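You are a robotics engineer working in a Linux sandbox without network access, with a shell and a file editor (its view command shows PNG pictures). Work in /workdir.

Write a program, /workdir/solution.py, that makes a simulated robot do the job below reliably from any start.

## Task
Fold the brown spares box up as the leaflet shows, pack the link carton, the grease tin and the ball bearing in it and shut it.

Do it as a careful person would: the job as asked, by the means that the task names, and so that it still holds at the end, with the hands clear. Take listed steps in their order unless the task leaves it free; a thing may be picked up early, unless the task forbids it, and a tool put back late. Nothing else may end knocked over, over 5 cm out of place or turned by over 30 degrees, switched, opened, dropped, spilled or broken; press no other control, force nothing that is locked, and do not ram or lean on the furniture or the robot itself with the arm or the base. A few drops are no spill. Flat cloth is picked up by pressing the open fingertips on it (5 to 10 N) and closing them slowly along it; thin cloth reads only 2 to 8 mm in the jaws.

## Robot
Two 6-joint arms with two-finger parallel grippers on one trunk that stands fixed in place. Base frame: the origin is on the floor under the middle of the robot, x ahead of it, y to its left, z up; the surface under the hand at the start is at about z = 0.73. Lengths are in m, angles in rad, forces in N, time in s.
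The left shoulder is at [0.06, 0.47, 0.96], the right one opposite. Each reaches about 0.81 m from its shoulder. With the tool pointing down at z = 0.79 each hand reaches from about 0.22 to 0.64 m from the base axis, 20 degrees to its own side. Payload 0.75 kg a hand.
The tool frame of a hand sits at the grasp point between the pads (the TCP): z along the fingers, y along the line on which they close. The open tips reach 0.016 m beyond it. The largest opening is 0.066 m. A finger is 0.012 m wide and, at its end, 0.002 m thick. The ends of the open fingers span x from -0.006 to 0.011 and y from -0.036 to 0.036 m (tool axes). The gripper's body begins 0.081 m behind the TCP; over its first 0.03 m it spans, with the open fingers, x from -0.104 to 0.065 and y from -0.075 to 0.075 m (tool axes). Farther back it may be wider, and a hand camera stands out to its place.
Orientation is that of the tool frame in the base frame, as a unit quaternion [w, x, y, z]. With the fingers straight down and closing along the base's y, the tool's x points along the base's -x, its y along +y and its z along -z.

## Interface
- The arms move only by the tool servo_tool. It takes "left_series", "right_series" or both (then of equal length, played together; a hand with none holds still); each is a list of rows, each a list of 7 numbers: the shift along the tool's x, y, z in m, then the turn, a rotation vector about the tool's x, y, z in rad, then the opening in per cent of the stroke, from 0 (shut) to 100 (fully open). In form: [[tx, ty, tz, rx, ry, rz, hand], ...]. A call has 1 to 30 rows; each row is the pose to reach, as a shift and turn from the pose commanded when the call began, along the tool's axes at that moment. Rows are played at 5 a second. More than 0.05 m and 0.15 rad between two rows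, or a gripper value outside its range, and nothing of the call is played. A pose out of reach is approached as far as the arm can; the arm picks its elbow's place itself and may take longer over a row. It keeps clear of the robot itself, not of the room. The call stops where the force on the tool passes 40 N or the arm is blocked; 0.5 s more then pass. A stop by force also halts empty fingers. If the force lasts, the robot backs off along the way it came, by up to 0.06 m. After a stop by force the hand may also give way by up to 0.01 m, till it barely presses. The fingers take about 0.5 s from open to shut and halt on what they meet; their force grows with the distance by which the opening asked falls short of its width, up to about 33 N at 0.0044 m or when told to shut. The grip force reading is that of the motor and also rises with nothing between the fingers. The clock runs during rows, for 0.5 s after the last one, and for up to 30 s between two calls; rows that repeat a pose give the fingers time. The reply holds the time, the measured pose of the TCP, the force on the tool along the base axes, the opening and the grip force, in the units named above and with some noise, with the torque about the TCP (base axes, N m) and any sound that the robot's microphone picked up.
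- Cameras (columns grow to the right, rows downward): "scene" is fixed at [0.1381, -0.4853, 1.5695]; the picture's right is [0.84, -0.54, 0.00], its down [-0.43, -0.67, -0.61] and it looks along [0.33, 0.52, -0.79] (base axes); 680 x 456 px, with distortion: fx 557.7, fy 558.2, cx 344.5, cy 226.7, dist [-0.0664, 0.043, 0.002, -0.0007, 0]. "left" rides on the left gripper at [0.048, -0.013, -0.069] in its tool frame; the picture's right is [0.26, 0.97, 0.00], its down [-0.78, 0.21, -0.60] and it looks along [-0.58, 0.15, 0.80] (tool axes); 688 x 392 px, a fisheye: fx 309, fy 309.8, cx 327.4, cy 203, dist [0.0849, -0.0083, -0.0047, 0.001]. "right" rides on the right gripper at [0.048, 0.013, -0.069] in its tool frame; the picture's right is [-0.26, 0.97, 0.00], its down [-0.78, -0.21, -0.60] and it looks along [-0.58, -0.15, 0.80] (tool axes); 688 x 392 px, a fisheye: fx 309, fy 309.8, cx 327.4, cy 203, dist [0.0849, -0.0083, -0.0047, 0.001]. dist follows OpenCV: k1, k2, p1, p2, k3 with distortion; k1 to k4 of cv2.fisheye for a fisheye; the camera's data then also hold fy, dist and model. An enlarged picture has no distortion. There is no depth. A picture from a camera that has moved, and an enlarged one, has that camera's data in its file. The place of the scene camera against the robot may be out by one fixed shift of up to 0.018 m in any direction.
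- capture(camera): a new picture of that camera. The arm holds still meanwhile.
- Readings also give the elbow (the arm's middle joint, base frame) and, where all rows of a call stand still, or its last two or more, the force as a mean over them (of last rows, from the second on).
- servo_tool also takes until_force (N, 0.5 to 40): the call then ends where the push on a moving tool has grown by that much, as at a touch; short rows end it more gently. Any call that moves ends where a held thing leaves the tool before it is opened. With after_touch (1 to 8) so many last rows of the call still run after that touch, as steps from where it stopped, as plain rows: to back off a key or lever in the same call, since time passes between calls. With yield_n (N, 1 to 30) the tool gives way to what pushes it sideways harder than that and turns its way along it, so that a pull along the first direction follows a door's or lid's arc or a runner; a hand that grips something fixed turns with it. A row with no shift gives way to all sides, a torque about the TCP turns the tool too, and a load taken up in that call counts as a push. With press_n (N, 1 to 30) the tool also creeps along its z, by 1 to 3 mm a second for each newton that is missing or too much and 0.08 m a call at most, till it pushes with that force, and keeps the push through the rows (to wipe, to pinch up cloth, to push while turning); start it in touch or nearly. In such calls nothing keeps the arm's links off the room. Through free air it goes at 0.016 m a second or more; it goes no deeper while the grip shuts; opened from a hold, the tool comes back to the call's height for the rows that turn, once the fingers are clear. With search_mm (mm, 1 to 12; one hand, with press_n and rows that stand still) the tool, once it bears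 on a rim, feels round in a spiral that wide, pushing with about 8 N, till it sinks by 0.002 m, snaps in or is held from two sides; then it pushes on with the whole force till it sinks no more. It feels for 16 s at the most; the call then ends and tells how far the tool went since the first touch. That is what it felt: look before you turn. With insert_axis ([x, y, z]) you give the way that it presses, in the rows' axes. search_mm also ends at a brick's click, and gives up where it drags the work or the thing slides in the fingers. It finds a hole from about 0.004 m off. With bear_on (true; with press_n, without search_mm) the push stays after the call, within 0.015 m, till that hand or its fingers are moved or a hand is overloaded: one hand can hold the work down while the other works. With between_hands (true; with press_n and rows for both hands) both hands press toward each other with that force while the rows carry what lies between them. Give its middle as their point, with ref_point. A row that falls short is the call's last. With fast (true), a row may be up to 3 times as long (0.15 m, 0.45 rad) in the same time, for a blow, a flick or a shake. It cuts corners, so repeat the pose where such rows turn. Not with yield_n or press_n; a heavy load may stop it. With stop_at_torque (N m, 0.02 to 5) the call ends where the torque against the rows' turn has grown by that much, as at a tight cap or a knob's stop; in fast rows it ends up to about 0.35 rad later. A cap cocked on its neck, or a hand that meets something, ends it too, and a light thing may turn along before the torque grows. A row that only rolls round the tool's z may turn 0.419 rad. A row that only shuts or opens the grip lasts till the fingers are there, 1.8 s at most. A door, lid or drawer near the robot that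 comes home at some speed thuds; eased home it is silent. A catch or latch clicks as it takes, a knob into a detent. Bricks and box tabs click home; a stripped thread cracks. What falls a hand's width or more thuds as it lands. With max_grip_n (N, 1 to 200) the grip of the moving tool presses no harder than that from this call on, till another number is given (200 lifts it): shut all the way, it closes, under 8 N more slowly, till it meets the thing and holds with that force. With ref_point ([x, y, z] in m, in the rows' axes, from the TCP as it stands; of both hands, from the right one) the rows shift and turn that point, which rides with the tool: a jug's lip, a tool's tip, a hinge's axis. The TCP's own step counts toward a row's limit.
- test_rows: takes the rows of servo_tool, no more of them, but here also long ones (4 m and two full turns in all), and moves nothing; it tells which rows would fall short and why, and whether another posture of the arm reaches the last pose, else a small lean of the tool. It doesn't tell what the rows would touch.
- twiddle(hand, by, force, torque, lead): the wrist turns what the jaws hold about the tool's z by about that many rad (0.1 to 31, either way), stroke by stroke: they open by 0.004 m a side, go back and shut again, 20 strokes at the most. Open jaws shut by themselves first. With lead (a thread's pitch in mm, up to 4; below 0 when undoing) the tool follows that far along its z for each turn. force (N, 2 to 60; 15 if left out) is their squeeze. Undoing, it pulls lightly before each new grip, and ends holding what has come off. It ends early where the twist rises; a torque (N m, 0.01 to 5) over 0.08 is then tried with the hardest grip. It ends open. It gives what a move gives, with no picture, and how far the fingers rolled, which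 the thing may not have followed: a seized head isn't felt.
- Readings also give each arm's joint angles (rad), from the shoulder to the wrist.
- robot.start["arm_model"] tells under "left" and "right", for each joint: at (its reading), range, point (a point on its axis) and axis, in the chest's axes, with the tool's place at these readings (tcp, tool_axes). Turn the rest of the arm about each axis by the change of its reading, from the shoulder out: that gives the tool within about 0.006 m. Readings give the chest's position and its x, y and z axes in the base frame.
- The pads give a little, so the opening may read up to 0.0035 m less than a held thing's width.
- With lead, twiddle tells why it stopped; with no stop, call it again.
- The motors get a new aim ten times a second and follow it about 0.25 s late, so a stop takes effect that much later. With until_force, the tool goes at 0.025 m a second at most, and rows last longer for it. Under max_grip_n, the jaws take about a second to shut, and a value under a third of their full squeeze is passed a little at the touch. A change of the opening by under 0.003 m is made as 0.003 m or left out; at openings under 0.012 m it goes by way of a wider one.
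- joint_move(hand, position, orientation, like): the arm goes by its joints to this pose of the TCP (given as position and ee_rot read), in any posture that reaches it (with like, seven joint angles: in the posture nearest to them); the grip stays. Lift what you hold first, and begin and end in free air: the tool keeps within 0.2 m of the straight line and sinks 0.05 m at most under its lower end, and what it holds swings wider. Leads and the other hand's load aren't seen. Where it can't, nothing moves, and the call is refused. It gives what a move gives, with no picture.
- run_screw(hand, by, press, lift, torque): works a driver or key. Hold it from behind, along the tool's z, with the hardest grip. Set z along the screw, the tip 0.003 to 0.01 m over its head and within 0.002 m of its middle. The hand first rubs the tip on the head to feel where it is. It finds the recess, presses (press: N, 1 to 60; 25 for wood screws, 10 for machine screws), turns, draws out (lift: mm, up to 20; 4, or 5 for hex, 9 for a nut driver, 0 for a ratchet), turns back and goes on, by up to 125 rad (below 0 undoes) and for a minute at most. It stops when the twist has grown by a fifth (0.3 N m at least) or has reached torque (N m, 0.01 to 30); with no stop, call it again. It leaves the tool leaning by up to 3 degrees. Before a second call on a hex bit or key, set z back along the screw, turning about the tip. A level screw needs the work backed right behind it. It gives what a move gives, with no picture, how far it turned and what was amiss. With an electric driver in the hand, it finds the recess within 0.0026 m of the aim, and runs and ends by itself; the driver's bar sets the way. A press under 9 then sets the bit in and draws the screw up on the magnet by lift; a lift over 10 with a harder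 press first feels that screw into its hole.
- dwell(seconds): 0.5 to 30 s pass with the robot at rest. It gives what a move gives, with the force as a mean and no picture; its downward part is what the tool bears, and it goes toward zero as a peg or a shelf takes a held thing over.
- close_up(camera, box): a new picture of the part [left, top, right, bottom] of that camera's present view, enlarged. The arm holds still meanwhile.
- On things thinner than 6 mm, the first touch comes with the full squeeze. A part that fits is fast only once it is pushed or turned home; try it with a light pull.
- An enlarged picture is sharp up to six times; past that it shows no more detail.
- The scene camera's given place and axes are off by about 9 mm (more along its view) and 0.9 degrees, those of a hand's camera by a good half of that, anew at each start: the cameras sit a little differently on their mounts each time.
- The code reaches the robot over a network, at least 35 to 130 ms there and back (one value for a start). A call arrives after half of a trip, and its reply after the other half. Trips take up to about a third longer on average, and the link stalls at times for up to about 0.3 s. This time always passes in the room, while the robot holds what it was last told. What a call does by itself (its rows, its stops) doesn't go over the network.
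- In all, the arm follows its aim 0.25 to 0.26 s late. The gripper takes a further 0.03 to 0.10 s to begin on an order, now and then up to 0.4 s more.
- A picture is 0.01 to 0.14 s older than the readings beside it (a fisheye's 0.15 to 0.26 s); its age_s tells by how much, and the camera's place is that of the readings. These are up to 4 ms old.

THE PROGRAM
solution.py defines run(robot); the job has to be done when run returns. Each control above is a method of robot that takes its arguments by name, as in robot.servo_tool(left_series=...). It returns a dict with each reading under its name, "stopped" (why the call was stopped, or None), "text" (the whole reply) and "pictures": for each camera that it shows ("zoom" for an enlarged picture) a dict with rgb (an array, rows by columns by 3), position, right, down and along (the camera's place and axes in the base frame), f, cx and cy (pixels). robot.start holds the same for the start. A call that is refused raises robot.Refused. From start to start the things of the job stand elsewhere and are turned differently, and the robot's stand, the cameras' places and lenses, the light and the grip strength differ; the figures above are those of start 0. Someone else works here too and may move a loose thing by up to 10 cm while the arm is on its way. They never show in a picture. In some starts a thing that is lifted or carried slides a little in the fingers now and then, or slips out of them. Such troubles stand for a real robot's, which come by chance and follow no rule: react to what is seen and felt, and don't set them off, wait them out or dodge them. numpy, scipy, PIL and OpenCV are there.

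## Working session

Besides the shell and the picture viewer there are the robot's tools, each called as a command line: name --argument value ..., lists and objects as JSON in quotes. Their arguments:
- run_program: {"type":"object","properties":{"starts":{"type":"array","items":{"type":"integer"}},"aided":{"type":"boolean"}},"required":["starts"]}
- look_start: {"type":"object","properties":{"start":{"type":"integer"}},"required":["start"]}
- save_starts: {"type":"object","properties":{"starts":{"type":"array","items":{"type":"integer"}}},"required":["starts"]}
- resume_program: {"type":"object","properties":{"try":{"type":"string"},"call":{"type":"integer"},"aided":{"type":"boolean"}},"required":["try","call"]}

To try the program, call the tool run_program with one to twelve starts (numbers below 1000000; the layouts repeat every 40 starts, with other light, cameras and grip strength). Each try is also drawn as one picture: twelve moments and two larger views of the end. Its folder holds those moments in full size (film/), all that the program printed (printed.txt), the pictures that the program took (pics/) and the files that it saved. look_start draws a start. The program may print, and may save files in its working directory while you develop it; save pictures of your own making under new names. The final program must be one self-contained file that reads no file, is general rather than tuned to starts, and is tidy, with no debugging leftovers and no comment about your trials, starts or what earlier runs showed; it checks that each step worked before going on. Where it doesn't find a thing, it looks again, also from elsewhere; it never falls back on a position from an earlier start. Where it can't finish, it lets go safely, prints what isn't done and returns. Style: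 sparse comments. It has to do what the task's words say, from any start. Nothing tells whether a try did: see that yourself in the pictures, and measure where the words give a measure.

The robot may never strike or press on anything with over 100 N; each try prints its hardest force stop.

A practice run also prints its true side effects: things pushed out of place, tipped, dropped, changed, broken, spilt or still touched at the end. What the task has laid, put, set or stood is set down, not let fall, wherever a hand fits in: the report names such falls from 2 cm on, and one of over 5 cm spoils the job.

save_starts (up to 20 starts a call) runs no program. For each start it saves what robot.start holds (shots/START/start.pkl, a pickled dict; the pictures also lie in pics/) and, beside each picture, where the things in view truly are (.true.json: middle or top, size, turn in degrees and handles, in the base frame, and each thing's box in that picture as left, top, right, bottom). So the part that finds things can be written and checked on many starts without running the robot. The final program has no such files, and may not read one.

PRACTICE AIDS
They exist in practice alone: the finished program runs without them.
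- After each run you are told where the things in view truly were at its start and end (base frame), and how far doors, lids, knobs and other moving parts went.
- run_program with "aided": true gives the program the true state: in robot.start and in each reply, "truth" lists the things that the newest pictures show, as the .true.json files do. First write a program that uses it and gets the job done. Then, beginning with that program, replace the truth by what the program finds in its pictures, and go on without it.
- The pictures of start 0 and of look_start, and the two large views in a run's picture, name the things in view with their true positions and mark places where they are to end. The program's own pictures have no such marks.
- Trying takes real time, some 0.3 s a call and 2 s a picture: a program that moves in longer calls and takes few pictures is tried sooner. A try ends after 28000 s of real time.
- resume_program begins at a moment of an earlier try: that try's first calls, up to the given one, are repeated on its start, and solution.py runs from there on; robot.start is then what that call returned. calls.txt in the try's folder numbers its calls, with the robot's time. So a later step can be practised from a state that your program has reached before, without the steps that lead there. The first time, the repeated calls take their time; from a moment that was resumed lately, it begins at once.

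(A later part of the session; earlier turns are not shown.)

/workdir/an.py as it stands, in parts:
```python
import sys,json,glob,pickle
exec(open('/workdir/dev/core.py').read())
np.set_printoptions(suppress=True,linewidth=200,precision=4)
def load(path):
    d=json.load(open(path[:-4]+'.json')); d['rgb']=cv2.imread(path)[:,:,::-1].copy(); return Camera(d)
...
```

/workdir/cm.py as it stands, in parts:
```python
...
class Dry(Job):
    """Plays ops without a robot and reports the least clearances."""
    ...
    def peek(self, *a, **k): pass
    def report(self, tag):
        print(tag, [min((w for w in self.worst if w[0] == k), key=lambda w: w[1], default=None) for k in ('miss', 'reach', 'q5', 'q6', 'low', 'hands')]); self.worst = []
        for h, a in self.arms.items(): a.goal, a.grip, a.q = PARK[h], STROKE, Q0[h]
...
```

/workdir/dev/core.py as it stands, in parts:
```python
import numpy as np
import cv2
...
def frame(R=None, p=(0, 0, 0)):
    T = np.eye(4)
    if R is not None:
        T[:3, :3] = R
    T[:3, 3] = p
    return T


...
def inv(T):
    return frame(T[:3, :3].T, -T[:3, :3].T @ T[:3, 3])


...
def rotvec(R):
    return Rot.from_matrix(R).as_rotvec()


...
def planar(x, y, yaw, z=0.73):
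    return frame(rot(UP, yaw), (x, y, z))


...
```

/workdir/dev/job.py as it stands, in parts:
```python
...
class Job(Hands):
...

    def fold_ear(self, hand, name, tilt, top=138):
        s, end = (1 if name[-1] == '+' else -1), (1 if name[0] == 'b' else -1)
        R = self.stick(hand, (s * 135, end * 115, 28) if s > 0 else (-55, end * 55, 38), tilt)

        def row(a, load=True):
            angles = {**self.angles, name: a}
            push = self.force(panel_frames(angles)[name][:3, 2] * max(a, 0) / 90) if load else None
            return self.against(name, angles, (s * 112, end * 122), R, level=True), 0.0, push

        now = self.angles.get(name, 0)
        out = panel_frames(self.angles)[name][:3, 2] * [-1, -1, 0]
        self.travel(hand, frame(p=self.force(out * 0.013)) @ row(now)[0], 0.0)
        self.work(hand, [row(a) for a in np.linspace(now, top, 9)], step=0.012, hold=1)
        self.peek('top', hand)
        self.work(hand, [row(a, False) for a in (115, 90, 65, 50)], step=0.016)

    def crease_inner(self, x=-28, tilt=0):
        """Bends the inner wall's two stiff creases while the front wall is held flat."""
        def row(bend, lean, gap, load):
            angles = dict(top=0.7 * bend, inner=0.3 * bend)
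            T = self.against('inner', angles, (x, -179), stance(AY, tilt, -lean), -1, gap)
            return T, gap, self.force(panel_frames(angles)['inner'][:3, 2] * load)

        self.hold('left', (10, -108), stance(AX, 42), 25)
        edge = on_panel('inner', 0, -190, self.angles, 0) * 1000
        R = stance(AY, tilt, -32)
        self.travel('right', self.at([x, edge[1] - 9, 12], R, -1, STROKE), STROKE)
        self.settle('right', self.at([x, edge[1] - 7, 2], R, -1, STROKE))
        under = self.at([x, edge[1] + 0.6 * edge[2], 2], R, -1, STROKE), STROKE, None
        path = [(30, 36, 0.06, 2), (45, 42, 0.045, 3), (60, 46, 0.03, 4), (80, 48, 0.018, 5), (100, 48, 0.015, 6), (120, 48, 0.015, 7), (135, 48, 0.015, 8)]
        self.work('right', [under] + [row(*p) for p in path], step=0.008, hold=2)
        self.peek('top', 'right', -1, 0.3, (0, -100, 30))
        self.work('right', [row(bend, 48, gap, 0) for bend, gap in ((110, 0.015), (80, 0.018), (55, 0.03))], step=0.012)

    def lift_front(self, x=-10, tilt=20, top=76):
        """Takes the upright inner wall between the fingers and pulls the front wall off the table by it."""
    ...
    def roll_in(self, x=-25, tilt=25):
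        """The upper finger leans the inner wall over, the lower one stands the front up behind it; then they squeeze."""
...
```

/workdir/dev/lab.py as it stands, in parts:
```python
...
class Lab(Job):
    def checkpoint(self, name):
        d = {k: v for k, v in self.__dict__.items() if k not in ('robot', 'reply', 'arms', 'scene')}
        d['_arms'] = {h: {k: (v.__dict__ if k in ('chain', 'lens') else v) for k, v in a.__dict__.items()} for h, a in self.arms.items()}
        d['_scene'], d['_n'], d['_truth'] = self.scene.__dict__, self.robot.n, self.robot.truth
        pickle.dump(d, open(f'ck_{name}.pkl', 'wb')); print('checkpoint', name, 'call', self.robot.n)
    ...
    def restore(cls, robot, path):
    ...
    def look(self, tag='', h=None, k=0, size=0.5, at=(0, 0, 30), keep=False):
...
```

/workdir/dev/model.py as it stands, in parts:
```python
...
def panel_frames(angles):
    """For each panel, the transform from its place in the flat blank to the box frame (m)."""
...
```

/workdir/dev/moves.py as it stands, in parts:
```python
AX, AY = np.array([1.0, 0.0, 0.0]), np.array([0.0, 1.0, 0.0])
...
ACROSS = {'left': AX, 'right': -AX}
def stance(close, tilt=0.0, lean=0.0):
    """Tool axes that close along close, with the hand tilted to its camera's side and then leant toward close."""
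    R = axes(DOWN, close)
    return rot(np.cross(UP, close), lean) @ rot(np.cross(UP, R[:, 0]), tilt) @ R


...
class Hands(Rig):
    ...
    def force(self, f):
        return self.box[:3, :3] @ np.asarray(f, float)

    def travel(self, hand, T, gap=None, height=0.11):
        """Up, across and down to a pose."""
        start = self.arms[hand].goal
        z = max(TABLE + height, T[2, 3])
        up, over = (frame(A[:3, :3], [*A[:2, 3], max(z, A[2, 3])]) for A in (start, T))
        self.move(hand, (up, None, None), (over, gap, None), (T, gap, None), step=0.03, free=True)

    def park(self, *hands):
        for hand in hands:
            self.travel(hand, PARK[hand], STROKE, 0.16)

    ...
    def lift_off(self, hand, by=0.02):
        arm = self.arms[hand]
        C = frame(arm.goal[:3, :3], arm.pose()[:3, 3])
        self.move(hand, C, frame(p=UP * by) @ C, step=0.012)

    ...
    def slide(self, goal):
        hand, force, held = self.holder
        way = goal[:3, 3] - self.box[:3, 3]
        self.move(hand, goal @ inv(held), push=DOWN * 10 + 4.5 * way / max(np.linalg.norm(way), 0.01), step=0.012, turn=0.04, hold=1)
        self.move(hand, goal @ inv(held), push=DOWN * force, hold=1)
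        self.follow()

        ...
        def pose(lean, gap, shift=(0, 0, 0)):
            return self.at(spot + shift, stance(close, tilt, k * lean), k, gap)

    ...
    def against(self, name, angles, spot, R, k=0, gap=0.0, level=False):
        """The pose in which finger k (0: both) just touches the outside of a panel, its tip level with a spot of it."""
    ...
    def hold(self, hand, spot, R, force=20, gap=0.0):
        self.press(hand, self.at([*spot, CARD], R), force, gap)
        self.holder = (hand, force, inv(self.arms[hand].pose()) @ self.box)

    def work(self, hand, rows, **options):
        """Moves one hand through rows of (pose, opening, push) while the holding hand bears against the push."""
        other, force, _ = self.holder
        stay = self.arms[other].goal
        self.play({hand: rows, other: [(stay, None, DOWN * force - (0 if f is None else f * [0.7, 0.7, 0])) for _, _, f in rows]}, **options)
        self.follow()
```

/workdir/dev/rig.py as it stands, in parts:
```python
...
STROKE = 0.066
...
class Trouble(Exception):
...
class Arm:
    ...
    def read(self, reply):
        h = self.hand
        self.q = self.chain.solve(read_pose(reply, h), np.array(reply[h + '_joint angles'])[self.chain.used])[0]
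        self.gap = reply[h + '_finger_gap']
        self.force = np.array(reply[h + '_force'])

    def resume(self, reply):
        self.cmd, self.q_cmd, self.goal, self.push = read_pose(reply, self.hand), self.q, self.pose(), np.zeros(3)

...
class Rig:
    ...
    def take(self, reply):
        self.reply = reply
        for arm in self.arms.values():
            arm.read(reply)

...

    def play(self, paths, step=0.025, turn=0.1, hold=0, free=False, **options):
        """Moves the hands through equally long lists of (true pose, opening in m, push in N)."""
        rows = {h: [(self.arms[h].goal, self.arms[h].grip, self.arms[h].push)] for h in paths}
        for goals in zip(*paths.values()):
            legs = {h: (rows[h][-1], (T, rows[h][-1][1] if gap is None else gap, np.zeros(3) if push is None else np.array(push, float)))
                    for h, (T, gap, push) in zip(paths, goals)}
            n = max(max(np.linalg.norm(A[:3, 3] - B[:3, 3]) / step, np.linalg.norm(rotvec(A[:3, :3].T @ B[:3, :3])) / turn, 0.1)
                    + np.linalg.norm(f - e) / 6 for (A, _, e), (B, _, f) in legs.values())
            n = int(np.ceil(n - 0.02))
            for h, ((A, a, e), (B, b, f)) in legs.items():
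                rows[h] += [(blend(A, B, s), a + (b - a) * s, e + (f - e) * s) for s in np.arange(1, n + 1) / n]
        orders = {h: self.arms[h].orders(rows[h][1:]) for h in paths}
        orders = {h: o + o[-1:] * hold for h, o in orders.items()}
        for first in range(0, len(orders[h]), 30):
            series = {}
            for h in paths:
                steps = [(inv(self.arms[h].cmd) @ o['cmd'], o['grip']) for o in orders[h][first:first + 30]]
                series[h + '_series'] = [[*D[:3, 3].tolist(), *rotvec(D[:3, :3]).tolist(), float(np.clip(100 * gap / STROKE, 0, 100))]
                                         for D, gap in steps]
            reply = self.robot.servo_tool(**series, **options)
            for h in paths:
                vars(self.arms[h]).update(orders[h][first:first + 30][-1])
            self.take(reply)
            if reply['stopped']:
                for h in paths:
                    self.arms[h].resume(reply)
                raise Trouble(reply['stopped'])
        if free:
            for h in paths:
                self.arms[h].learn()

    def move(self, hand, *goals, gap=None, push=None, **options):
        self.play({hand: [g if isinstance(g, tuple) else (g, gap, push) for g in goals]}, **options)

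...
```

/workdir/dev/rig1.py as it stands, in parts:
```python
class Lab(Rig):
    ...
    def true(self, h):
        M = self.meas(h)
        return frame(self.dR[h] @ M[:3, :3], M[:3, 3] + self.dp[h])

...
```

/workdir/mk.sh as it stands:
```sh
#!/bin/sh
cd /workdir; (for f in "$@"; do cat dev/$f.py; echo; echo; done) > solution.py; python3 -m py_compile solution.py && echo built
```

```bash
cd /workdir
cat > t4.py <<'E'
import json,glob,numpy as np
np.set_printoptions(suppress=True,linewidth=200,precision=3)
out=[]
for s in range(40):
    T={}
    for f in glob.glob(f'shots/{s}/pics/*.true.json'):
        d=json.load(open(f))
        for t in (d if isinstance(d,list) else d.get('things',d.get('truth',[]))): T[t['name']]=t
    b=T['brown spares box']; it=[(n[:1],T[n].get('centre',T[n].get('middle'))) for n in ('link carton','grease tin','ball bearing') if n in T]
    need=-1
    for n,c in it:
        r=0.042 if n=='l' else 0.026
        dx=abs(c[0]-0.385)-0.08
        if dx<r+0.012: need=max(need,c[1]+np.sqrt(max((r+0.012)**2-max(dx,0)**2,0)))
    print(s,np.round(b['centre'][:2],3),b['yaw'],' '.join(f'{n}({c[0]:.2f},{c[1]:.2f})' for n,c in it),'front free to y',round(need,3),'yc>=',round(need+0.193,3))
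E
python3 t4.py
```

```text
0 [0.383 0.051] 5.0 l(0.60,-0.18) g(0.43,-0.27) b(0.61,-0.28) front free to y -0.227 yc>= -0.034
1 [0.433 0.145] -10.0 l(0.55,-0.08) g(0.52,-0.21) b(0.39,-0.12) front free to y -0.083 yc>= 0.11
2 [0.466 0.181] 1.0 l(0.61,-0.13) g(0.52,-0.08) b(0.44,-0.13) front free to y -0.092 yc>= 0.101
3 [0.411 0.017] -3.0 l(0.57,-0.26) g(0.49,-0.27) b(0.36,-0.35) front free to y -0.243 yc>= -0.05
4 [0.435 0.046] -6.0 l(0.60,-0.28) g(0.60,-0.18) b(0.39,-0.26) front free to y -0.221 yc>= -0.028
5 [0.408 0.124] -3.0 l(0.62,-0.17) g(0.50,-0.17) b(0.40,-0.19) front free to y -0.152 yc>= 0.041
6 [0.455 0.147] 5.0 l(0.49,-0.10) g(0.62,-0.15) b(0.46,-0.20) front free to y -0.05 yc>= 0.143
7 [0.455 0.155] 20.0 l(0.49,-0.11) g(0.48,-0.20) b(0.36,-0.12) front free to y -0.067 yc>= 0.126
8 [0.375 0.121] 3.0 l(0.31,-0.23) g(0.40,-0.14) b(0.54,-0.12) front free to y -0.105 yc>= 0.088
9 [0.401 0.205] 9.0 l(0.56,-0.16) g(0.37,-0.09) b(0.34,-0.23) front free to y -0.054 yc>= 0.139
10 [0.413 0.122] 6.0 l(0.64,-0.24) g(0.57,-0.15) b(0.42,-0.26) front free to y -0.223 yc>= -0.03
11 [0.38  0.131] -12.0 l(0.63,-0.18) g(0.33,-0.22) b(0.30,-0.12) front free to y -0.086 yc>= 0.107
12 [0.421 0.032] -1.0 l(0.56,-0.22) g(0.32,-0.22) b(0.46,-0.20) front free to y -0.163 yc>= 0.03
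13 [0.457 0.18 ] 6.0 l(0.62,-0.17) g(0.50,-0.09) b(0.36,-0.12) front free to y -0.066 yc>= 0.127
14 [0.444 0.09 ] 4.0 l(0.35,-0.17) g(0.54,-0.22) b(0.43,-0.20) front free to y -0.113 yc>= 0.08
15 [0.462 0.041] 5.0 l(0.39,-0.19) g(0.65,-0.15) b(0.56,-0.17) front free to y -0.139 yc>= 0.054
16 [0.376 0.067] 18.0 l(0.60,-0.12) g(0.32,-0.19) b(0.55,-0.20) front free to y -0.154 yc>= 0.039
17 [0.445 0.188] 2.0 l(0.30,-0.05) g(0.35,-0.17) b(0.47,-0.11) front free to y 0.001 yc>= 0.194
18 [0.366 0.147] -10.0 l(0.45,-0.14) g(0.57,-0.14) b(0.34,-0.09) front free to y -0.053 yc>= 0.14
19 [0.44  0.049] 1.0 l(0.62,-0.24) g(0.35,-0.24) b(0.29,-0.15) front free to y -0.116 yc>= 0.077
20 [0.39  0.158] -10.0 l(0.45,-0.13) g(0.34,-0.18) b(0.31,-0.09) front free to y -0.055 yc>= 0.138
21 [0.38  0.119] 9.0 l(0.51,-0.21) g(0.30,-0.25) b(0.38,-0.17) front free to y -0.134 yc>= 0.059
22 [0.408 0.07 ] 16.0 l(0.49,-0.24) g(0.46,-0.32) b(0.32,-0.23) front free to y -0.188 yc>= 0.005
23 [0.44  0.118] 8.0 l(0.61,-0.18) g(0.52,-0.16) b(0.37,-0.10) front free to y -0.06 yc>= 0.133
24 [0.399 0.113] 14.0 l(0.56,-0.16) g(0.32,-0.18) b(0.41,-0.17) front free to y -0.129 yc>= 0.064
25 [0.387 0.058] 17.0 l(0.51,-0.16) g(0.31,-0.20) b(0.65,-0.13) front free to y -0.124 yc>= 0.069
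26 [0.444 0.188] -12.0 l(0.49,-0.18) g(0.52,-0.09) b(0.40,-0.12) front free to y -0.08 yc>= 0.113
27 [0.401 0.061] 14.0 l(0.58,-0.22) g(0.48,-0.18) b(0.65,-0.12) front free to y -0.144 yc>= 0.049
28 [0.411 0.033] 19.0 l(0.64,-0.16) g(0.44,-0.23) b(0.34,-0.24) front free to y -0.191 yc>= 0.002
29 [0.369 0.122] -13.0 l(0.43,-0.16) g(0.46,-0.25) b(0.34,-0.22) front free to y -0.108 yc>= 0.085
30 [0.388 0.107] 22.0 l(0.45,-0.15) g(0.30,-0.19) b(0.33,-0.11) front free to y -0.072 yc>= 0.121
31 [0.384 0.169] 15.0 l(0.63,-0.09) g(0.44,-0.09) b(0.36,-0.10) front free to y -0.053 yc>= 0.14
32 [0.401 0.13 ] 22.0 l(0.47,-0.20) g(0.38,-0.21) b(0.29,-0.17) front free to y -0.141 yc>= 0.052
33 [0.409 0.002] 20.0 l(0.62,-0.30) g(0.46,-0.30) b(0.29,-0.25) front free to y -0.211 yc>= -0.018
34 [0.432 0.127] -3.0 l(0.65,-0.19) g(0.32,-0.11) b(0.44,-0.23) front free to y -0.076 yc>= 0.117
35 [0.445 0.13 ] -7.0 l(0.56,-0.19) g(0.46,-0.26) b(0.37,-0.24) front free to y -0.206 yc>= -0.013
36 [0.42  0.016] 22.0 l(0.52,-0.21) g(0.53,-0.31) b(0.42,-0.23) front free to y -0.194 yc>= -0.001
37 [0.378 0.018] 10.0 l(0.57,-0.20) g(0.33,-0.24) b(0.42,-0.20) front free to y -0.166 yc>= 0.027
38 [0.39  0.077] -17.0 l(0.62,-0.21) g(0.54,-0.17) b(0.39,-0.17) front free to y -0.131 yc>= 0.062
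39 [0.47 0.18] 11.0 l(0.48,-0.10) g(0.43,-0.20) b(0.34,-0.10) front free to y -0.053 yc>= 0.14
```

```bash
cd /workdir && python3 - <<'E'
s=open('dev/job.py').read()
i=s.index("    def fold_ear("); j=s.index("    def crease_inner(")
s=s[:i]+'''    def fold_ear(self, hand, name, top=140):
        """A pad pushes the ear in near the floor, where it hardly leans on the side; then the shut fingers over-bend it."""
        s, end = (1 if name[-1] == '+' else -1), (1 if name[0] == 'b' else -1)
        sense = int(ACROSS[hand][0])

        def row(a, load=1.0):
            angles = {**self.angles, name: a}
            late = np.clip((a - 40) / 50, 0, 1)
            R = stance(ACROSS[hand], 25 if hand == 'left' else 40, -sense * (2 + 14 * late * (s > 0)))
            gap = 0.03 * np.clip((115 - a) / 30, 0, 1)
            spot = (s * (95 + 10 * late), end * (127 - 4 * late))
            T = self.against(name, angles, spot, R, s * sense * (a < 85), gap, level=True)
            return T, gap, self.force(panel_frames(angles)[name][:3, 2] * load * np.clip((a - now) / 50, 0, 1.5))

        now = self.angles.get(name, 0)
        self.travel(hand, frame(p=self.force([s * 0.012, 0, 0])) @ row(now)[0], 0.03)
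        self.work(hand, [row(a) for a in np.linspace(now, top, 12)], step=0.012, hold=2)
        self.peek('top', hand)
        self.work(hand, [(row(a, 0)[0], 0.0, None) for a in (115, 90)], step=0.016)
        self.move(hand, frame(p=self.force([0, end * 0.02, 0])) @ self.arms[hand].goal)

'''+s[j:]
open('dev/job.py','w').write(s)
E
cat > dev/e17.py <<'E'
def run(robot):
    g = Lab.restore(robot, '/workdir/runs/040_start12/ck_sides.pkl'); g.trace = ''; g.angles['bear+'] = -42
    g.hold('right', (0, -56), stance(-AX, 43), 18)
    for n in ('bear-', 'bear+'): g.fold_ear('left', n)
    g.park('left'); g.lift_off('right'); g.look('back ears'); g.park('right')
    g.checkpoint('back')
    g.hold('left', (0, 28), stance(AX, 38), 18); g.slide(planar(0.385, 0.15, 0)); g.look('slid')
    g.holder = ('left', 18, inv(g.arms['left'].pose()) @ g.box)
    for n in ('fear-', 'fear+'): g.fold_ear('right', n)
    g.park('right'); g.lift_off('left'); g.look('front ears'); g.park('left')
    g.checkpoint('ears')
E
./mk.sh core model vision kin rig calib moves job lab e17 && cat > t3.py <<'E'
from cm import *
A={'side+':90,'side-':90,'bear+':-40,'bear-':-40,'fear+':-40,'fear-':-40,'inner':11,'top':4}
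for y in (0.15,0.19):
  d=Dry(planar(0.385,y,0),A)
  d.hold('right', (0, -56), stance(-AX, 43), 15)
  for n in ('bear-', 'bear+'): d.fold_ear('left', n)
  d.report('back')
  d.hold('left', (0, 28), stance(AX, 38), 15)
  for n in ('fear-', 'fear+'): d.fold_ear('right', n)
  d.report('front')
E
python3 t3.py
```

```text
built
back [('miss', -0.0, 'right'), ('reach', -0.534, 'right'), ('q5', 0.29, 'left'), ('q6', -2.44, 'left'), ('low', 19, 'cam', 'right'), ('hands', 57, 'dummy', 'dummy', array([  0., -56.,   1.]))]
front [('miss', -0.0, 'left'), ('reach', -0.577, 'right'), ('q5', 0.29, 'right'), ('q6', -2.3, 'left'), ('low', 27, 'cam', 'left'), ('hands', 55, 'dummy', 'dummy', array([ 52., -56.,  22.]))]
back [('miss', -0.0, 'right'), ('reach', -0.566, 'right'), ('q5', 0.32, 'left'), ('q6', -2.56, 'left'), ('low', 19, 'cam', 'right'), ('hands', 56, 'dummy', 'dummy', array([ -0., -56.,   1.]))]
front [('miss', -0.083, 'right'), ('reach', -0.603, 'right'), ('q5', 0.28, 'right'), ('q6', -2.39, 'left'), ('low', 27, 'cam', 'left'), ('hands', 55, 'dummy', 'dummy', array([ 52., -56.,  22.]))]
```

resume_program --try "040_start12" --call 147 --aided true

```text
start 12: the program ran to its end; ended at 332 s after 43 calls; force stops 0; side effects: none; picture: runs/042_start12/film.png
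truly, at the start (base frame, m): brown spares box middle [0.421, 0.032, 0.731], turned -1.0 degrees; link carton middle [0.562, -0.223, 0.739], turned -148.0 degrees; brown spares box inside top [0.421, 0.034, 0.733], turned -1.0 degrees; grease tin middle [0.316, -0.218, 0.739], turned 109.0 degrees; ball bearing middle [0.461, -0.201, 0.739], turned -28.0 degrees; brown spares box left side middle [0.314, 0.034, 0.731], turned to 0.0 degrees (shut 90.0, open 0.0); brown spares box left back ear middle [0.316, 0.145, 0.731], turned to 0.0 degrees (shut 90.0, open 0.0); brown spares box back wall middle [0.423, 0.144, 0.731], turned to -0.0 degrees (shut 90.0, open 0.0); wheel fork middle [0.404, -0.439, 0.751], turned -88.0 degrees; brown spares box left front ear middle [0.312, -0.078, 0.731], turned to -0.0 degrees (shut 90.0, open 0.0); brown spares box left lid wing middle [0.329, 0.255, 0.731], turned to 0.0 degrees (shut 90.0, open 0.0); brown spares box inner wall middle [0.417, -0.136, 0.731], turned to 0.0 degrees (shut 90.0, open 0.0); brown spares box front wall middle [0.418, -0.08, 0.731], turned to -0.0 degrees (shut 90.0, open 0.0); brown spares box lid middle [0.425, 0.25, 0.731], turned to 0.0 degrees (shut 90.0, open 0.0); wheel fork middle [0.274, -0.437, 0.751], turned -92.0 degrees; wheel fork middle [0.404, -0.509, 0.751], turned -93.0 degrees
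truly, at the end (base frame, m): brown spares box middle [0.38, 0.148, 0.732], turned 0.0 degrees; link carton middle [0.562, -0.223, 0.739], turned -148.0 degrees; brown spares box inside top [0.38, 0.15, 0.733], turned 0.0 degrees; grease tin middle [0.316, -0.218, 0.739], turned 109.0 degrees; ball bearing middle [0.461, -0.201, 0.739], turned -28.0 degrees; wheel fork middle [0.274, -0.511, 0.751], turned -87.0 degrees; wheel fork middle [0.274, -0.437, 0.751], turned -92.0 degrees; brown spares box lid flap middle [0.382, 0.468, 0.732], turned to 0.0 degrees (shut 90.0, open 0.0); wheel fork middle [0.404, -0.509, 0.751], turned -93.0 degrees; polish bottle middle [0.4, 0.668, 0.77], turned -90.0 degrees; brown spares box left lid wing middle [0.285, 0.37, 0.732], turned to 0.0 degrees (shut 90.0, open 0.0); wheel fork middle [0.404, -0.439, 0.751], turned -88.0 degrees; felt wheel middle [0.322, 0.704, 0.739], turned 90.0 degrees; brown spares box lid middle [0.381, 0.366, 0.731], turned to -0.0 degrees (shut 90.0, open 0.0); compound bar middle [0.405, 0.739, 0.766], turned -98.0 degrees; brown spares box left back ear middle [0.317, 0.243, 0.762], turned to 65.7 degrees (shut 90.0, open 0.0)
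truly, parts that move: brown spares box left side turns from 90 (shut) to 0 (open) degrees: 0 at the start, 0 to 156 on the way, 74.9 at the end; brown spares box left back ear turns from 90 (shut) to 0 (open) degrees: 0 at the start, -62.8 to 128.5 on the way, 65.7 at the end; brown spares box back wall turns from 90 (shut) to 0 (open) degrees: -0 at the start, -0 to 0.1 on the way, 0 at the end; brown spares box left front ear turns from 90 (shut) to 0 (open) degrees: -0 at the start, -62.8 to 136.9 on the way, 70.2 at the end; brown spares box left lid wing turns from 90 (shut) to 0 (open) degrees: 0 at the start, 0 to 0 on the way, 0 at the end; brown spares box inner wall turns from 90 (shut) to 0 (open) degrees: 0 at the start, 0 to 11.4 on the way, 11.4 at the end; brown spares box front wall turns from 90 (shut) to 0 (open) degrees: -0 at the start, -0 to 0.1 on the way, 0 at the end; brown spares box lid turns from 90 (shut) to 0 (open) degrees: 0 at the start, -0.1 to 0 on the way, -0 at the end
top tip [-42.2  60.   20.9] F [0.4 1.8 0.1] gap 0 | bear+=-42 bear-=128 fear+=-42 fear-=-34 inner=11 side+=94 side-=82 top=4 ??? | off [0. 2.] 0 
top tip [52.7 56.7 21.8] F [-3.4  2.5  1.6] gap 0 | bear+=142 bear-=66 fear+=-42 fear-=-34 inner=11 side+=86 side-=82 top=4 ??? | off [0. 2.] 0 
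back ears  | bear+=73 bear-=66 fear+=-42 fear-=-34 inner=11 side+=86 side-=82 top=4 ???? | off [-0.  1.] 1 
checkpoint back call 168
slid  | bear+=73 bear-=66 fear+=-42 fear-=-34 inner=11 side+=86 side-=82 top=4 ??? | off [ 3. -2.] 0 
top tip [-59.3 -54.9  23.9] F [-1.4 -4.2  1.4] gap 0 | bear-=66 fear+=-42 fear-=137 inner=11 side+=86 side-=74 top=4 ??? | off [-1.  1.] -1 
top tip [ 55.3 -62.2  20.6] F [-3.7 -4.1  1.6] gap 0 | bear+=72 bear-=66 fear+=129 fear-=70 inner=11 side+=78 side-=75 top=4 ??? | off [-0. -0.] 1 
front ears  | bear+=72 bear-=66 fear+=65 fear-=70 inner=11 side+=78 side-=75 top=4 ??? | off [-0.  0.] 1 
checkpoint ears call 190
```

```bash
cd /workdir && cat > dev/e17.py <<'E'
def run(robot):
    g = Lab.restore(robot, '/workdir/runs/042_start12/ck_ears.pkl'); g.trace = ''; g.mute = ('bear', 'inne', 'top')
    g.hold('right', (0, -56), stance(-AX, 43), 18)
    for s, n in ((-1, 'side-'), (1, 'side+')):
        R = stance(AX, 25, 2 * s)
        row = lambda a, f: (g.against(n, {n: a}, (s * 120, 20), R, s, 0.04), 0.04, g.force([-s * f, 0, 0]))
        g.travel('left', row(62, 0)[0], 0.04)
        for a, f in ((90, 1), (92, 5)):
            g.work('left', [row(a, f)], step=0.008, hold=3); g.peek(f'push {a} {f}', 'left', s)
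            g.work('left', [row(62, 0)], step=0.008, hold=1); g.peek('off')
    g.checkpoint('nudged')
E
./mk.sh core model vision kin rig calib moves job lab e17
```

```text
built
```

resume_program --try "042_start12" --call 190 --aided true

```text
start 12: the program ran to its end; ended at 365 s after 24 calls; force stops 0; side effects: spares box is still touched; picture: runs/043_start12/film.png
truly, at the start (base frame, m): brown spares box middle [0.421, 0.032, 0.731], turned -1.0 degrees; link carton middle [0.562, -0.223, 0.739], turned -148.0 degrees; brown spares box inside top [0.421, 0.034, 0.733], turned -1.0 degrees; grease tin middle [0.316, -0.218, 0.739], turned 109.0 degrees; ball bearing middle [0.461, -0.201, 0.739], turned -28.0 degrees; brown spares box left side middle [0.314, 0.034, 0.731], turned to 0.0 degrees (shut 90.0, open 0.0); brown spares box left back ear middle [0.316, 0.145, 0.731], turned to 0.0 degrees (shut 90.0, open 0.0); brown spares box back wall middle [0.423, 0.144, 0.731], turned to -0.0 degrees (shut 90.0, open 0.0); wheel fork middle [0.404, -0.439, 0.751], turned -88.0 degrees; brown spares box left front ear middle [0.312, -0.078, 0.731], turned to -0.0 degrees (shut 90.0, open 0.0); brown spares box left lid wing middle [0.329, 0.255, 0.731], turned to 0.0 degrees (shut 90.0, open 0.0); brown spares box inner wall middle [0.417, -0.136, 0.731], turned to 0.0 degrees (shut 90.0, open 0.0); brown spares box front wall middle [0.418, -0.08, 0.731], turned to -0.0 degrees (shut 90.0, open 0.0); brown spares box lid middle [0.425, 0.25, 0.731], turned to 0.0 degrees (shut 90.0, open 0.0); wheel fork middle [0.274, -0.437, 0.751], turned -92.0 degrees; wheel fork middle [0.404, -0.509, 0.751], turned -93.0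 degrees
truly, at the end (base frame, m): brown spares box middle [0.376, 0.147, 0.731], turned 2.0 degrees; link carton middle [0.562, -0.223, 0.739], turned -148.0 degrees; brown spares box inside top [0.376, 0.149, 0.733], turned 2.0 degrees; grease tin middle [0.316, -0.218, 0.739], turned 109.0 degrees; ball bearing middle [0.461, -0.201, 0.739], turned -28.0 degrees; brown spares box right side middle [0.457, 0.15, 0.757], turned to 92.1 degrees (shut 90.0, open 0.0); brown spares box front wall middle [0.38, 0.035, 0.732], turned to 0.0 degrees (shut 90.0, open 0.0); brown spares box right front ear middle [0.433, 0.054, 0.756], turned to 65.4 degrees (shut 90.0, open 0.0); brown spares box left front ear middle [0.326, 0.052, 0.756], turned to 70.1 degrees (shut 90.0, open 0.0); brown spares box wall top middle [0.381, 0.007, 0.732], turned to 3.5 degrees (shut 90.0, open 0.0); brown spares box right back ear middle [0.427, 0.241, 0.755], turned to 72.4 degrees (shut 90.0, open 0.0); brown spares box inner wall middle [0.382, -0.02, 0.738], turned to 11.4 degrees (shut 90.0, open 0.0); brown spares box left side middle [0.296, 0.145, 0.757], turned to 92.0 degrees (shut 90.0, open 0.0); brown spares box back wall middle [0.373, 0.259, 0.731], turned to -0.0 degrees (shut 90.0, open 0.0); brown spares box left back ear middle [0.318, 0.24, 0.756], turned to 65.7 degrees (shut 90.0, open 0.0); box leaflet middle [0.654, 0.125, 0.873], turned -92.0 degrees
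truly, parts that move: brown spares box left side turns from 90 (shut) to 0 (open) degrees: 0 at the start, 0 to 92.1 on the way, 92 at the end; brown spares box left back ear turns from 90 (shut) to 0 (open) degrees: 0 at the start, -33.9 to 128.5 on the way, 65.7 at the end; brown spares box back wall turns from 90 (shut) to 0 (open) degrees: -0 at the start, -0 to 0.1 on the way, -0 at the end; brown spares box left front ear turns from 90 (shut) to 0 (open) degrees: -0 at the start, -33.9 to 136.9 on the way, 70.1 at the end; brown spares box left lid wing turns from 90 (shut) to 0 (open) degrees: 0 at the start, 0 to 0 on the way, 0 at the end; brown spares box inner wall turns from 90 (shut) to 0 (open) degrees: 0 at the start, 0 to 11.4 on the way, 11.4 at the end; brown spares box front wall turns from 90 (shut) to 0 (open) degrees: -0 at the start, -0 to -0 on the way, 0 at the end; brown spares box lid turns from 90 (shut) to 0 (open) degrees: 0 at the start, 0 to 0 on the way, -0 at the end
push 90 1 tip [-81.5  21.7  38.2] F [-2.9  1.2  2. ] gap 40 | fear+=65 fear-=70 side+=78 side-=92 ??? | off [ 1. -1.] 0 
off  | fear+=65 fear-=70 side+=78 side-=92 ??? | off [ 1. -1.] -1 
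push 92 5 tip [-81.   21.   37.4] F [-7.2  2.2 -2.3] gap 40 | fear+=65 fear-=70 side+=78 side-=92 ??? | off [ 1. -1.] -1 
off  | fear+=65 fear-=70 side+=78 side-=92 ??? | off [ 1. -1.] -1 
push 90 1 tip [82.9 21.9 27.8] F [ 7.1 -2.  -3.4] gap 40 | fear+=65 fear-=70 side+=92 side-=92 ??? | off [-0. -1.] -1 
off  | fear+=65 fear-=70 side+=92 side-=92 ???? | off [-0. -1.] 0 
push 92 5 tip [79.9 20.8 25.9] F [ 8.6 -1.7 -4.1] gap 40 | fear+=65 fear-=70 side+=92 side-=92 ??? | off [-2. -1.] 1 
off  | fear+=65 fear-=70 side+=92 side-=92 ???? | off [-2. -1.] 2 
checkpoint nudged call 214
```

```bash
cd /workdir
cat > dev/e17.py <<'E'
def run(robot):
    g = Lab.restore(robot, '/workdir/runs/043_start12/ck_nudged.pkl'); g.trace = ''; g.mute = ('bear',)
    g.park('left'); g.lift_off('right'); g.look('start'); g.park('right')
    g.crease_inner(); g.park('right')
    g.move('left', g.arms['left'].goal @ frame(p=[0, 0, -0.04]))
    g.hold('left', (8, 20), stance(AX, 42), 25); g.slide(planar(0.385, 0.095, 0)); g.look('slid', at=(0, -60, 30), size=0.35)
    g.holder = ('left', 25, inv(g.arms['left'].pose()) @ g.box)
    g.lift_front()
    g.look('lifted', at=(0, -60, 30), size=0.35)
    g.checkpoint('lifted')
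    g.roll_in()
    g.checkpoint('rolled')
E
./mk.sh core model vision kin rig calib moves job lab e17
```

```text
built
```

resume_program --try "043_start12" --call 214 --aided true

```text
start 12: the program crashed; ended at 452 s after 50 calls; force stops 0; side effects: spares box is still touched; spares box front is still touched; spares box inner is still touched; picture: runs/044_start12/film.png
truly, at the start (base frame, m): brown spares box middle [0.421, 0.032, 0.731], turned -1.0 degrees; link carton middle [0.562, -0.223, 0.739], turned -148.0 degrees; brown spares box inside top [0.421, 0.034, 0.733], turned -1.0 degrees; grease tin middle [0.316, -0.218, 0.739], turned 109.0 degrees; ball bearing middle [0.461, -0.201, 0.739], turned -28.0 degrees; brown spares box left side middle [0.314, 0.034, 0.731], turned to 0.0 degrees (shut 90.0, open 0.0); brown spares box left back ear middle [0.316, 0.145, 0.731], turned to 0.0 degrees (shut 90.0, open 0.0); brown spares box back wall middle [0.423, 0.144, 0.731], turned to -0.0 degrees (shut 90.0, open 0.0); wheel fork middle [0.404, -0.439, 0.751], turned -88.0 degrees; brown spares box left front ear middle [0.312, -0.078, 0.731], turned to -0.0 degrees (shut 90.0, open 0.0); brown spares box left lid wing middle [0.329, 0.255, 0.731], turned to 0.0 degrees (shut 90.0, open 0.0); brown spares box inner wall middle [0.417, -0.136, 0.731], turned to 0.0 degrees (shut 90.0, open 0.0); brown spares box front wall middle [0.418, -0.08, 0.731], turned to -0.0 degrees (shut 90.0, open 0.0); brown spares box lid middle [0.425, 0.25, 0.731], turned to 0.0 degrees (shut 90.0, open 0.0); wheel fork middle [0.274, -0.437, 0.751], turned -92.0 degrees; wheel fork middle [0.404, -0.509, 0.751], turned -93.0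 degrees
truly, at the end (base frame, m): brown spares box middle [0.372, 0.112, 0.731], turned 0.0 degrees; link carton middle [0.562, -0.223, 0.739], turned -148.0 degrees; brown spares box inside top [0.372, 0.113, 0.733], turned 0.0 degrees; grease tin middle [0.316, -0.218, 0.739], turned 109.0 degrees; ball bearing middle [0.461, -0.201, 0.739], turned -28.0 degrees; brown spares box left front ear middle [0.32, 0.028, 0.757], turned to 89.6 degrees (shut 90.0, open 0.0); brown spares box inner wall middle [0.373, 0.044, 0.76], turned to 52.0 degrees (shut 90.0, open 0.0); brown spares box wall top middle [0.373, 0.028, 0.781], turned to 97.5 degrees (shut 90.0, open 0.0); brown spares box front wall middle [0.373, 0.025, 0.757], turned to 89.2 degrees (shut 90.0, open 0.0); brown spares box right side middle [0.454, 0.112, 0.757], turned to 90.0 degrees (shut 90.0, open 0.0); brown spares box right back ear middle [0.426, 0.204, 0.756], turned to 72.4 degrees (shut 90.0, open 0.0); brown spares box left side middle [0.291, 0.111, 0.757], turned to 90.0 degrees (shut 90.0, open 0.0); brown spares box back wall middle [0.371, 0.223, 0.731], turned to 0.0 degrees (shut 90.0, open 0.0); brown spares box left back ear middle [0.316, 0.206, 0.756], turned to 65.6 degrees (shut 90.0, open 0.0); brown spares box lid middle [0.371, 0.33, 0.731], turned to -0.0 degrees (shut 90.0, open 0.0); brown spares box right lid wing middle [0.467, 0.334, 0.732], turned to 0.0 degrees (shut 90.0, open 0.0)
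truly, parts that move: brown spares box left side turns from 90 (shut) to 0 (open) degrees: 0 at the start, 0 to 92.1 on the way, 90 at the end; brown spares box left back ear turns from 90 (shut) to 0 (open) degrees: 0 at the start, 0 to 65.7 on the way, 65.6 at the end; brown spares box back wall turns from 90 (shut) to 0 (open) degrees: -0 at the start, -0 to -0 on the way, 0 at the end; brown spares box left front ear turns from 90 (shut) to 0 (open) degrees: -0 at the start, -0 to 99.3 on the way, 89.6 at the end; brown spares box left lid wing turns from 90 (shut) to 0 (open) degrees: 0 at the start, 0 to 0 on the way, 0 at the end; brown spares box inner wall turns from 90 (shut) to 0 (open) degrees: 0 at the start, 0 to 52 on the way, 52 at the end; brown spares box front wall turns from 90 (shut) to 0 (open) degrees: -0 at the start, -0 to 90.1 on the way, 89.2 at the end; brown spares box lid turns from 90 (shut) to 0 (open) degrees: 0 at the start, 0 to 0 on the way, -0 at the end
 side-=91 top=4 ???? | off [-2.  0.] 2 
top tip [ -35.4 -109.2   35.7] F [ -5.6 -14.4  13.1] gap 15 | fear+=72 fear-=72 inner=28 side+=92 side-=91 top=105 ???? | off [-1.  0.] 1 
slid  | fear+=65 fear-=70 inner=15 side+=92 side-=91 top=53 ??? | off [-7. 17.] 0 
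lift tip [-11.  -95.6  81.5] F [-2.1 -8.4 -1.2] gap 2 | fear+=84 fear-=85 front=72 inner=3 side+=77 side-=79 top=25 ??? | off [-1. -0.] 0 
lifted  | fear+=65 fear-=70 front=27 inner=10 side+=77 side-=79 top=48 ??? | off [-1.  0.] 0 
checkpoint lifted call 249
(56, 157) tip [-25.2 -78.1  62.1] F [-2.  -4.   2.4] gap 43 | fear+=91 fear-=88 front=58 inner=20 side+=77 side-=78 top=78 ??? | off [-1. -0.] 0 
(72, 159) tip [-25.8 -65.2  66.4] F [-2.6 -7.1  3.1] gap 49 | fear+=90 fear-=90 front=69 inner=19 side+=78 side-=78 top=71 ??? | off [-1. -0.] 0 
(87, 163) tip [-25.4 -48.7  69.5] F [-3.4 -8.3  4. ] gap 56 | fear+=98 fear-=99 front=87 inner=16 side+=80 side-=79 top=56 ??? | off [-1. -0.] 0 
(88, 178) tip [-26.  -45.2  56.3] F [-1.5 -4.2  3.4] gap 53 | fear+=97 fear-=99 front=90 inner=22 side+=85 side-=85 top=66 ??? | off [-1. -0.] 0 
(88, 195) tip [-28.  -47.8  40.6] F [-1.3 -4.4  3.6] gap 46 | fear+=91 fear-=91 front=88 inner=23 side+=89 side-=89 top=89 ??? | off [-0. -0.] 0 
(89, 215) tip [-28.2 -51.5  28.2] F [-1.4 -5.7  6.2] gap 37 | fear+=90 fear-=90 front=89 inner=34 side+=90 side-=90 top=97 ??? | off [-0.  0.] 0 
Traceback (most recent call last):
  File "solution.py", line 1029, in run
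    g.roll_in()
    ~~~~~~~~~^^
  File "solution.py", line 941, in roll_in
    self.work('right', [row(*p)], step=0.008, hold=1)
    ~~~~~~~~~^^^^^^^^^^^^^^^^^^^^^^^^^^^^^^^^^^^^^^^^
  File "solution.py", line 829, in work
    self.play({hand: rows, other: [(stay, None, DOWN * force - (0 if f is None else f * [0.7, 0.7, 0])) for _, _, f in rows]}, **options)
    ~~~~~~~~~^^^^^^^^^^^^^^^^^^^^^^^^^^^^^^^^^^^^^^^^^^^^^^^^^^^^^^^^^^^^^^^^^^^^^^^^^^^^^^^^^^^^^^^^^^^^^^^^^^^^^^^^^^^^^^^^^^^^^^^^^^^^
  File "solution.py", line 1007, in play
    try: super().play(paths, **kw)
         ~~~~~~~~~~~~^^^^^^^^^^^^^
  File "solution.py", line 537, in play
    raise Trouble(reply['stopped'])
<run_path>.Trouble: stopped in row 4 (right hand): the held thing left the tool; the commanded pose is now the measured one
```

```bash
cd /workdir && python3 - <<'E'
s=open('dev/rig.py').read()
i=s.index("        orders = {h: self.arms[h].orders(rows[h][1:]) for h in paths}"); j=s.index("        if free:\n")
s=s[:i]+'''        rows = {h: r[1:] + r[-1:] * hold for h, r in rows.items()}
        while rows[h]:
            orders = {h: self.arms[h].orders(r)[:30] for h, r in rows.items()}
            series = {}
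            for h in paths:
                steps = [(inv(self.arms[h].cmd) @ o['cmd'], o['grip']) for o in orders[h]]
                series[h + '_series'] = [[*D[:3, 3].tolist(), *rotvec(D[:3, :3]).tolist(), float(np.clip(100 * gap / STROKE, 0, 100))]
                                         for D, gap in steps]
            reply = self.robot.servo_tool(**series, **options)
            stop = reply['stopped'] or ''
            row = re.search(r'row (\\d+)', stop)
            done = min(int(row[1]), len(orders[h])) if row else len(orders[h])
            self.take(reply)
            for h in paths:
                vars(self.arms[h]).update(orders[h][done - 1])
                if stop:
                    self.arms[h].resume(reply)
            if stop and (carrying or 'left the tool' not in stop):
                raise Trouble(stop)
            rows = {h: r[min(done, len(r) - bool(stop)):] for h, r in rows.items()}
'''+s[j:]
s=s.replace("hold=0, free=False, **options):","hold=0, free=False, carrying=False, **options):")
open('dev/rig.py','w').write(s)
s=open('dev/core.py').read()
s=s.replace("import numpy as np","import re\n\nimport numpy as np",1)
open('dev/core.py','w').write(s)
E
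cat > dev/e17.py <<'E'
def run(robot):
    g = Lab.restore(robot, '/workdir/runs/044_start12/ck_lifted.pkl'); g.trace = ''; g.mute = ('bear',)
    g.roll_in()
    g.checkpoint('rolled')
    g.work('right', [(g.arms['right'].goal, 0.025, None)], hold=2); g.peek('open', 'right', 1, 0.3, (0, -80, 40))
    g.lift_off('right', 0.06); g.park('right'); g.look('end', at=(0, -60, 30), size=0.3)
    g.checkpoint('front')
E
./mk.sh core model vision kin rig calib moves job lab e17
```

```text
built
```

resume_program --try "044_start12" --call 249 --aided true

```text
start 12: the program ran to its end; ended at 465 s after 26 calls; force stops 0; side effects: spares box is still touched; picture: runs/045_start12/film.png
truly, at the start (base frame, m): brown spares box middle [0.421, 0.032, 0.731], turned -1.0 degrees; link carton middle [0.562, -0.223, 0.739], turned -148.0 degrees; brown spares box inside top [0.421, 0.034, 0.733], turned -1.0 degrees; grease tin middle [0.316, -0.218, 0.739], turned 109.0 degrees; ball bearing middle [0.461, -0.201, 0.739], turned -28.0 degrees; brown spares box left side middle [0.314, 0.034, 0.731], turned to 0.0 degrees (shut 90.0, open 0.0); brown spares box left back ear middle [0.316, 0.145, 0.731], turned to 0.0 degrees (shut 90.0, open 0.0); brown spares box back wall middle [0.423, 0.144, 0.731], turned to -0.0 degrees (shut 90.0, open 0.0); wheel fork middle [0.404, -0.439, 0.751], turned -88.0 degrees; brown spares box left front ear middle [0.312, -0.078, 0.731], turned to -0.0 degrees (shut 90.0, open 0.0); brown spares box left lid wing middle [0.329, 0.255, 0.731], turned to 0.0 degrees (shut 90.0, open 0.0); brown spares box inner wall middle [0.417, -0.136, 0.731], turned to 0.0 degrees (shut 90.0, open 0.0); brown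 spares box front wall middle [0.418, -0.08, 0.731], turned to -0.0 degrees (shut 90.0, open 0.0); brown spares box lid middle [0.425, 0.25, 0.731], turned to 0.0 degrees (shut 90.0, open 0.0); wheel fork middle [0.274, -0.437, 0.751], turned -92.0 degrees; wheel fork middle [0.404, -0.509, 0.751], turned -93.0 degrees
truly, at the end (base frame, m): brown spares box middle [0.372, 0.113, 0.731], turned 0.0 degrees; link carton middle [0.562, -0.223, 0.739], turned -148.0 degrees; brown spares box inside top [0.372, 0.115, 0.733], turned 0.0 degrees; grease tin middle [0.316, -0.218, 0.739], turned 109.0 degrees; ball bearing middle [0.461, -0.201, 0.739], turned -28.0 degrees; brown spares box right side middle [0.453, 0.113, 0.757], turned to 90.0 degrees (shut 90.0, open 0.0); brown spares box right back ear middle [0.426, 0.205, 0.756], turned to 72.4 degrees (shut 90.0, open 0.0); brown spares box left side middle [0.29, 0.113, 0.757], turned to 90.0 degrees (shut 90.0, open 0.0); brown spares box right front ear middle [0.424, 0.028, 0.757], turned to 87.2 degrees (shut 90.0, open 0.0); brown spares box back wall middle [0.372, 0.225, 0.731], turned to 0.0 degrees (shut 90.0, open 0.0); brown spares box left back ear middle [0.316, 0.208, 0.756], turned to 65.6 degrees (shut 90.0, open 0.0); brown spares box front wall middle [0.372, 0.01, 0.751], turned to 50.2 degrees (shut 90.0, open 0.0); brown spares box inner wall middle [0.372, 0.014, 0.793], turned to 32.8 degrees (shut 90.0, open 0.0); brown spares box left front ear middle [0.319, 0.028, 0.757], turned to 87.2 degrees (shut 90.0, open 0.0); brown spares box wall top middle [0.372, -0.005, 0.773], turned to 54.8 degrees (shut 90.0, open 0.0); brown spares box lid middle [0.372, 0.331, 0.731], turned to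 -0.0 degrees (shut 90.0, open 0.0)
truly, parts that move: brown spares box left side turns from 90 (shut) to 0 (open) degrees: 0 at the start, 0 to 92 on the way, 90 at the end; brown spares box left back ear turns from 90 (shut) to 0 (open) degrees: 0 at the start, 0 to 65.7 on the way, 65.6 at the end; brown spares box back wall turns from 90 (shut) to 0 (open) degrees: -0 at the start, -0 to -0 on the way, 0 at the end; brown spares box left front ear turns from 90 (shut) to 0 (open) degrees: -0 at the start, -0 to 100 on the way, 87.2 at the end; brown spares box left lid wing turns from 90 (shut) to 0 (open) degrees: 0 at the start, 0 to 0 on the way, 0 at the end; brown spares box inner wall turns from 90 (shut) to 0 (open) degrees: 0 at the start, 0 to 64.5 on the way, 32.8 at the end; brown spares box front wall turns from 90 (shut) to 0 (open) degrees: -0 at the start, -0 to 90.6 on the way, 50.2 at the end; brown spares box lid turns from 90 (shut) to 0 (open) degrees: 0 at the start, 0 to 0 on the way, -0 at the end
(56, 157) tip [-25.9 -78.2  62.4] F [-0.9 -4.9  2.4] gap 44 | fear+=90 fear-=87 front=58 inner=20 side+=77 side-=78 top=78 ??? | off [-1. -0.] 0 
(72, 159) tip [-26.1 -65.3  65.5] F [-2.8 -7.4  1.9] gap 48 | fear+=92 fear-=91 front=70 inner=19 side+=78 side-=78 top=71 ??? | off [-1. -0.] 0 
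(87, 163) tip [-25.6 -49.4  68.8] F [-3.6 -8.   4.6] gap 56 | fear+=98 fear-=100 front=87 inner=16 side+=80 side-=79 top=56 ??? | off [-1. -0.] 0 
(88, 178) tip [-25.9 -45.6  56. ] F [-0.5 -4.6  2. ] gap 53 | fear+=98 fear-=100 front=91 inner=21 side+=85 side-=85 top=67 ??? | off [-1. -0.] 0 
(88, 195) tip [-28.5 -47.4  40.6] F [-0.4 -3.6  1.7] gap 46 | fear+=90 fear-=91 front=88 inner=23 side+=89 side-=89 top=89 ??? | off [-0. -0.] 0 
(89, 215) tip [-29.2 -51.   28.2] F [-1.9 -4.8  6.1] gap 36 | fear+=90 fear-=90 front=90 inner=33 side+=90 side-=90 top=98 ??? | off [-0.  0.] -1 
(89, 238) tip [-28.2 -60.   20.7] F [-1.6 -6.6  0. ] gap 27 | fear+=90 fear-=90 front=90 inner=51 side+=90 side-=90 top=98 ??? | off [-0. -0.] 1 
(90, 258) tip [-29.1 -66.4  20.5] F [-1.9 -7.7 -4.5] gap 20 | fear+=90 fear-=90 front=89 inner=63 side+=90 side-=90 top=96 ??? | off [-0.  0.] 0 
(90, 270) tip [-29.2 -66.6  20.4] F [-2.3 -6.6 -4.9] gap 20 | fear+=90 fear-=90 front=89 inner=64 side+=90 side-=90 top=95 ??? | off [-0.  0.] 0 
checkpoint rolled call 270
open tip [-28.8 -63.3  21.3] F [-1.6  1.   0.2] gap 26 | fear+=90 fear-=90 front=89 inner=60 side+=90 side-=90 top=96 ??? | off [-0.  0.] 0 
end  | fear+=87 fear-=87 front=50 inner=33 side+=90 side-=90 top=55 ??? | off [-0.  0.] 0 
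checkpoint front call 275
```

```bash
cd /workdir
python3 mont.py 045 5:11 3 620; tail -28 runs/045_start12/calls.txt | cut -c1-160
```

```text
248 436.8 s servo_tool
249 436.9 s close_up
250 440.1 s servo_tool
251 442.9 s servo_tool
252 443.9 s servo_tool
253 443.9 s close_up
254 445.1 s servo_tool
255 445.1 s close_up
256 446.3 s servo_tool
257 446.4 s close_up
258 447.5 s servo_tool
259 447.6 s close_up
260 448.9 s servo_tool
261 449.0 s close_up
262 450.4 s servo_tool
263 450.4 s close_up
264 452.1 s servo_tool
265 452.8 s servo_tool
266 452.9 s close_up
267 454.6 s servo_tool
268 454.6 s close_up
269 455.6 s servo_tool
270 455.6 s close_up
271 456.8 s servo_tool
272 456.8 s close_up
273 459.1 s servo_tool
274 464.9 s servo_tool
275 464.9 s close_up
```

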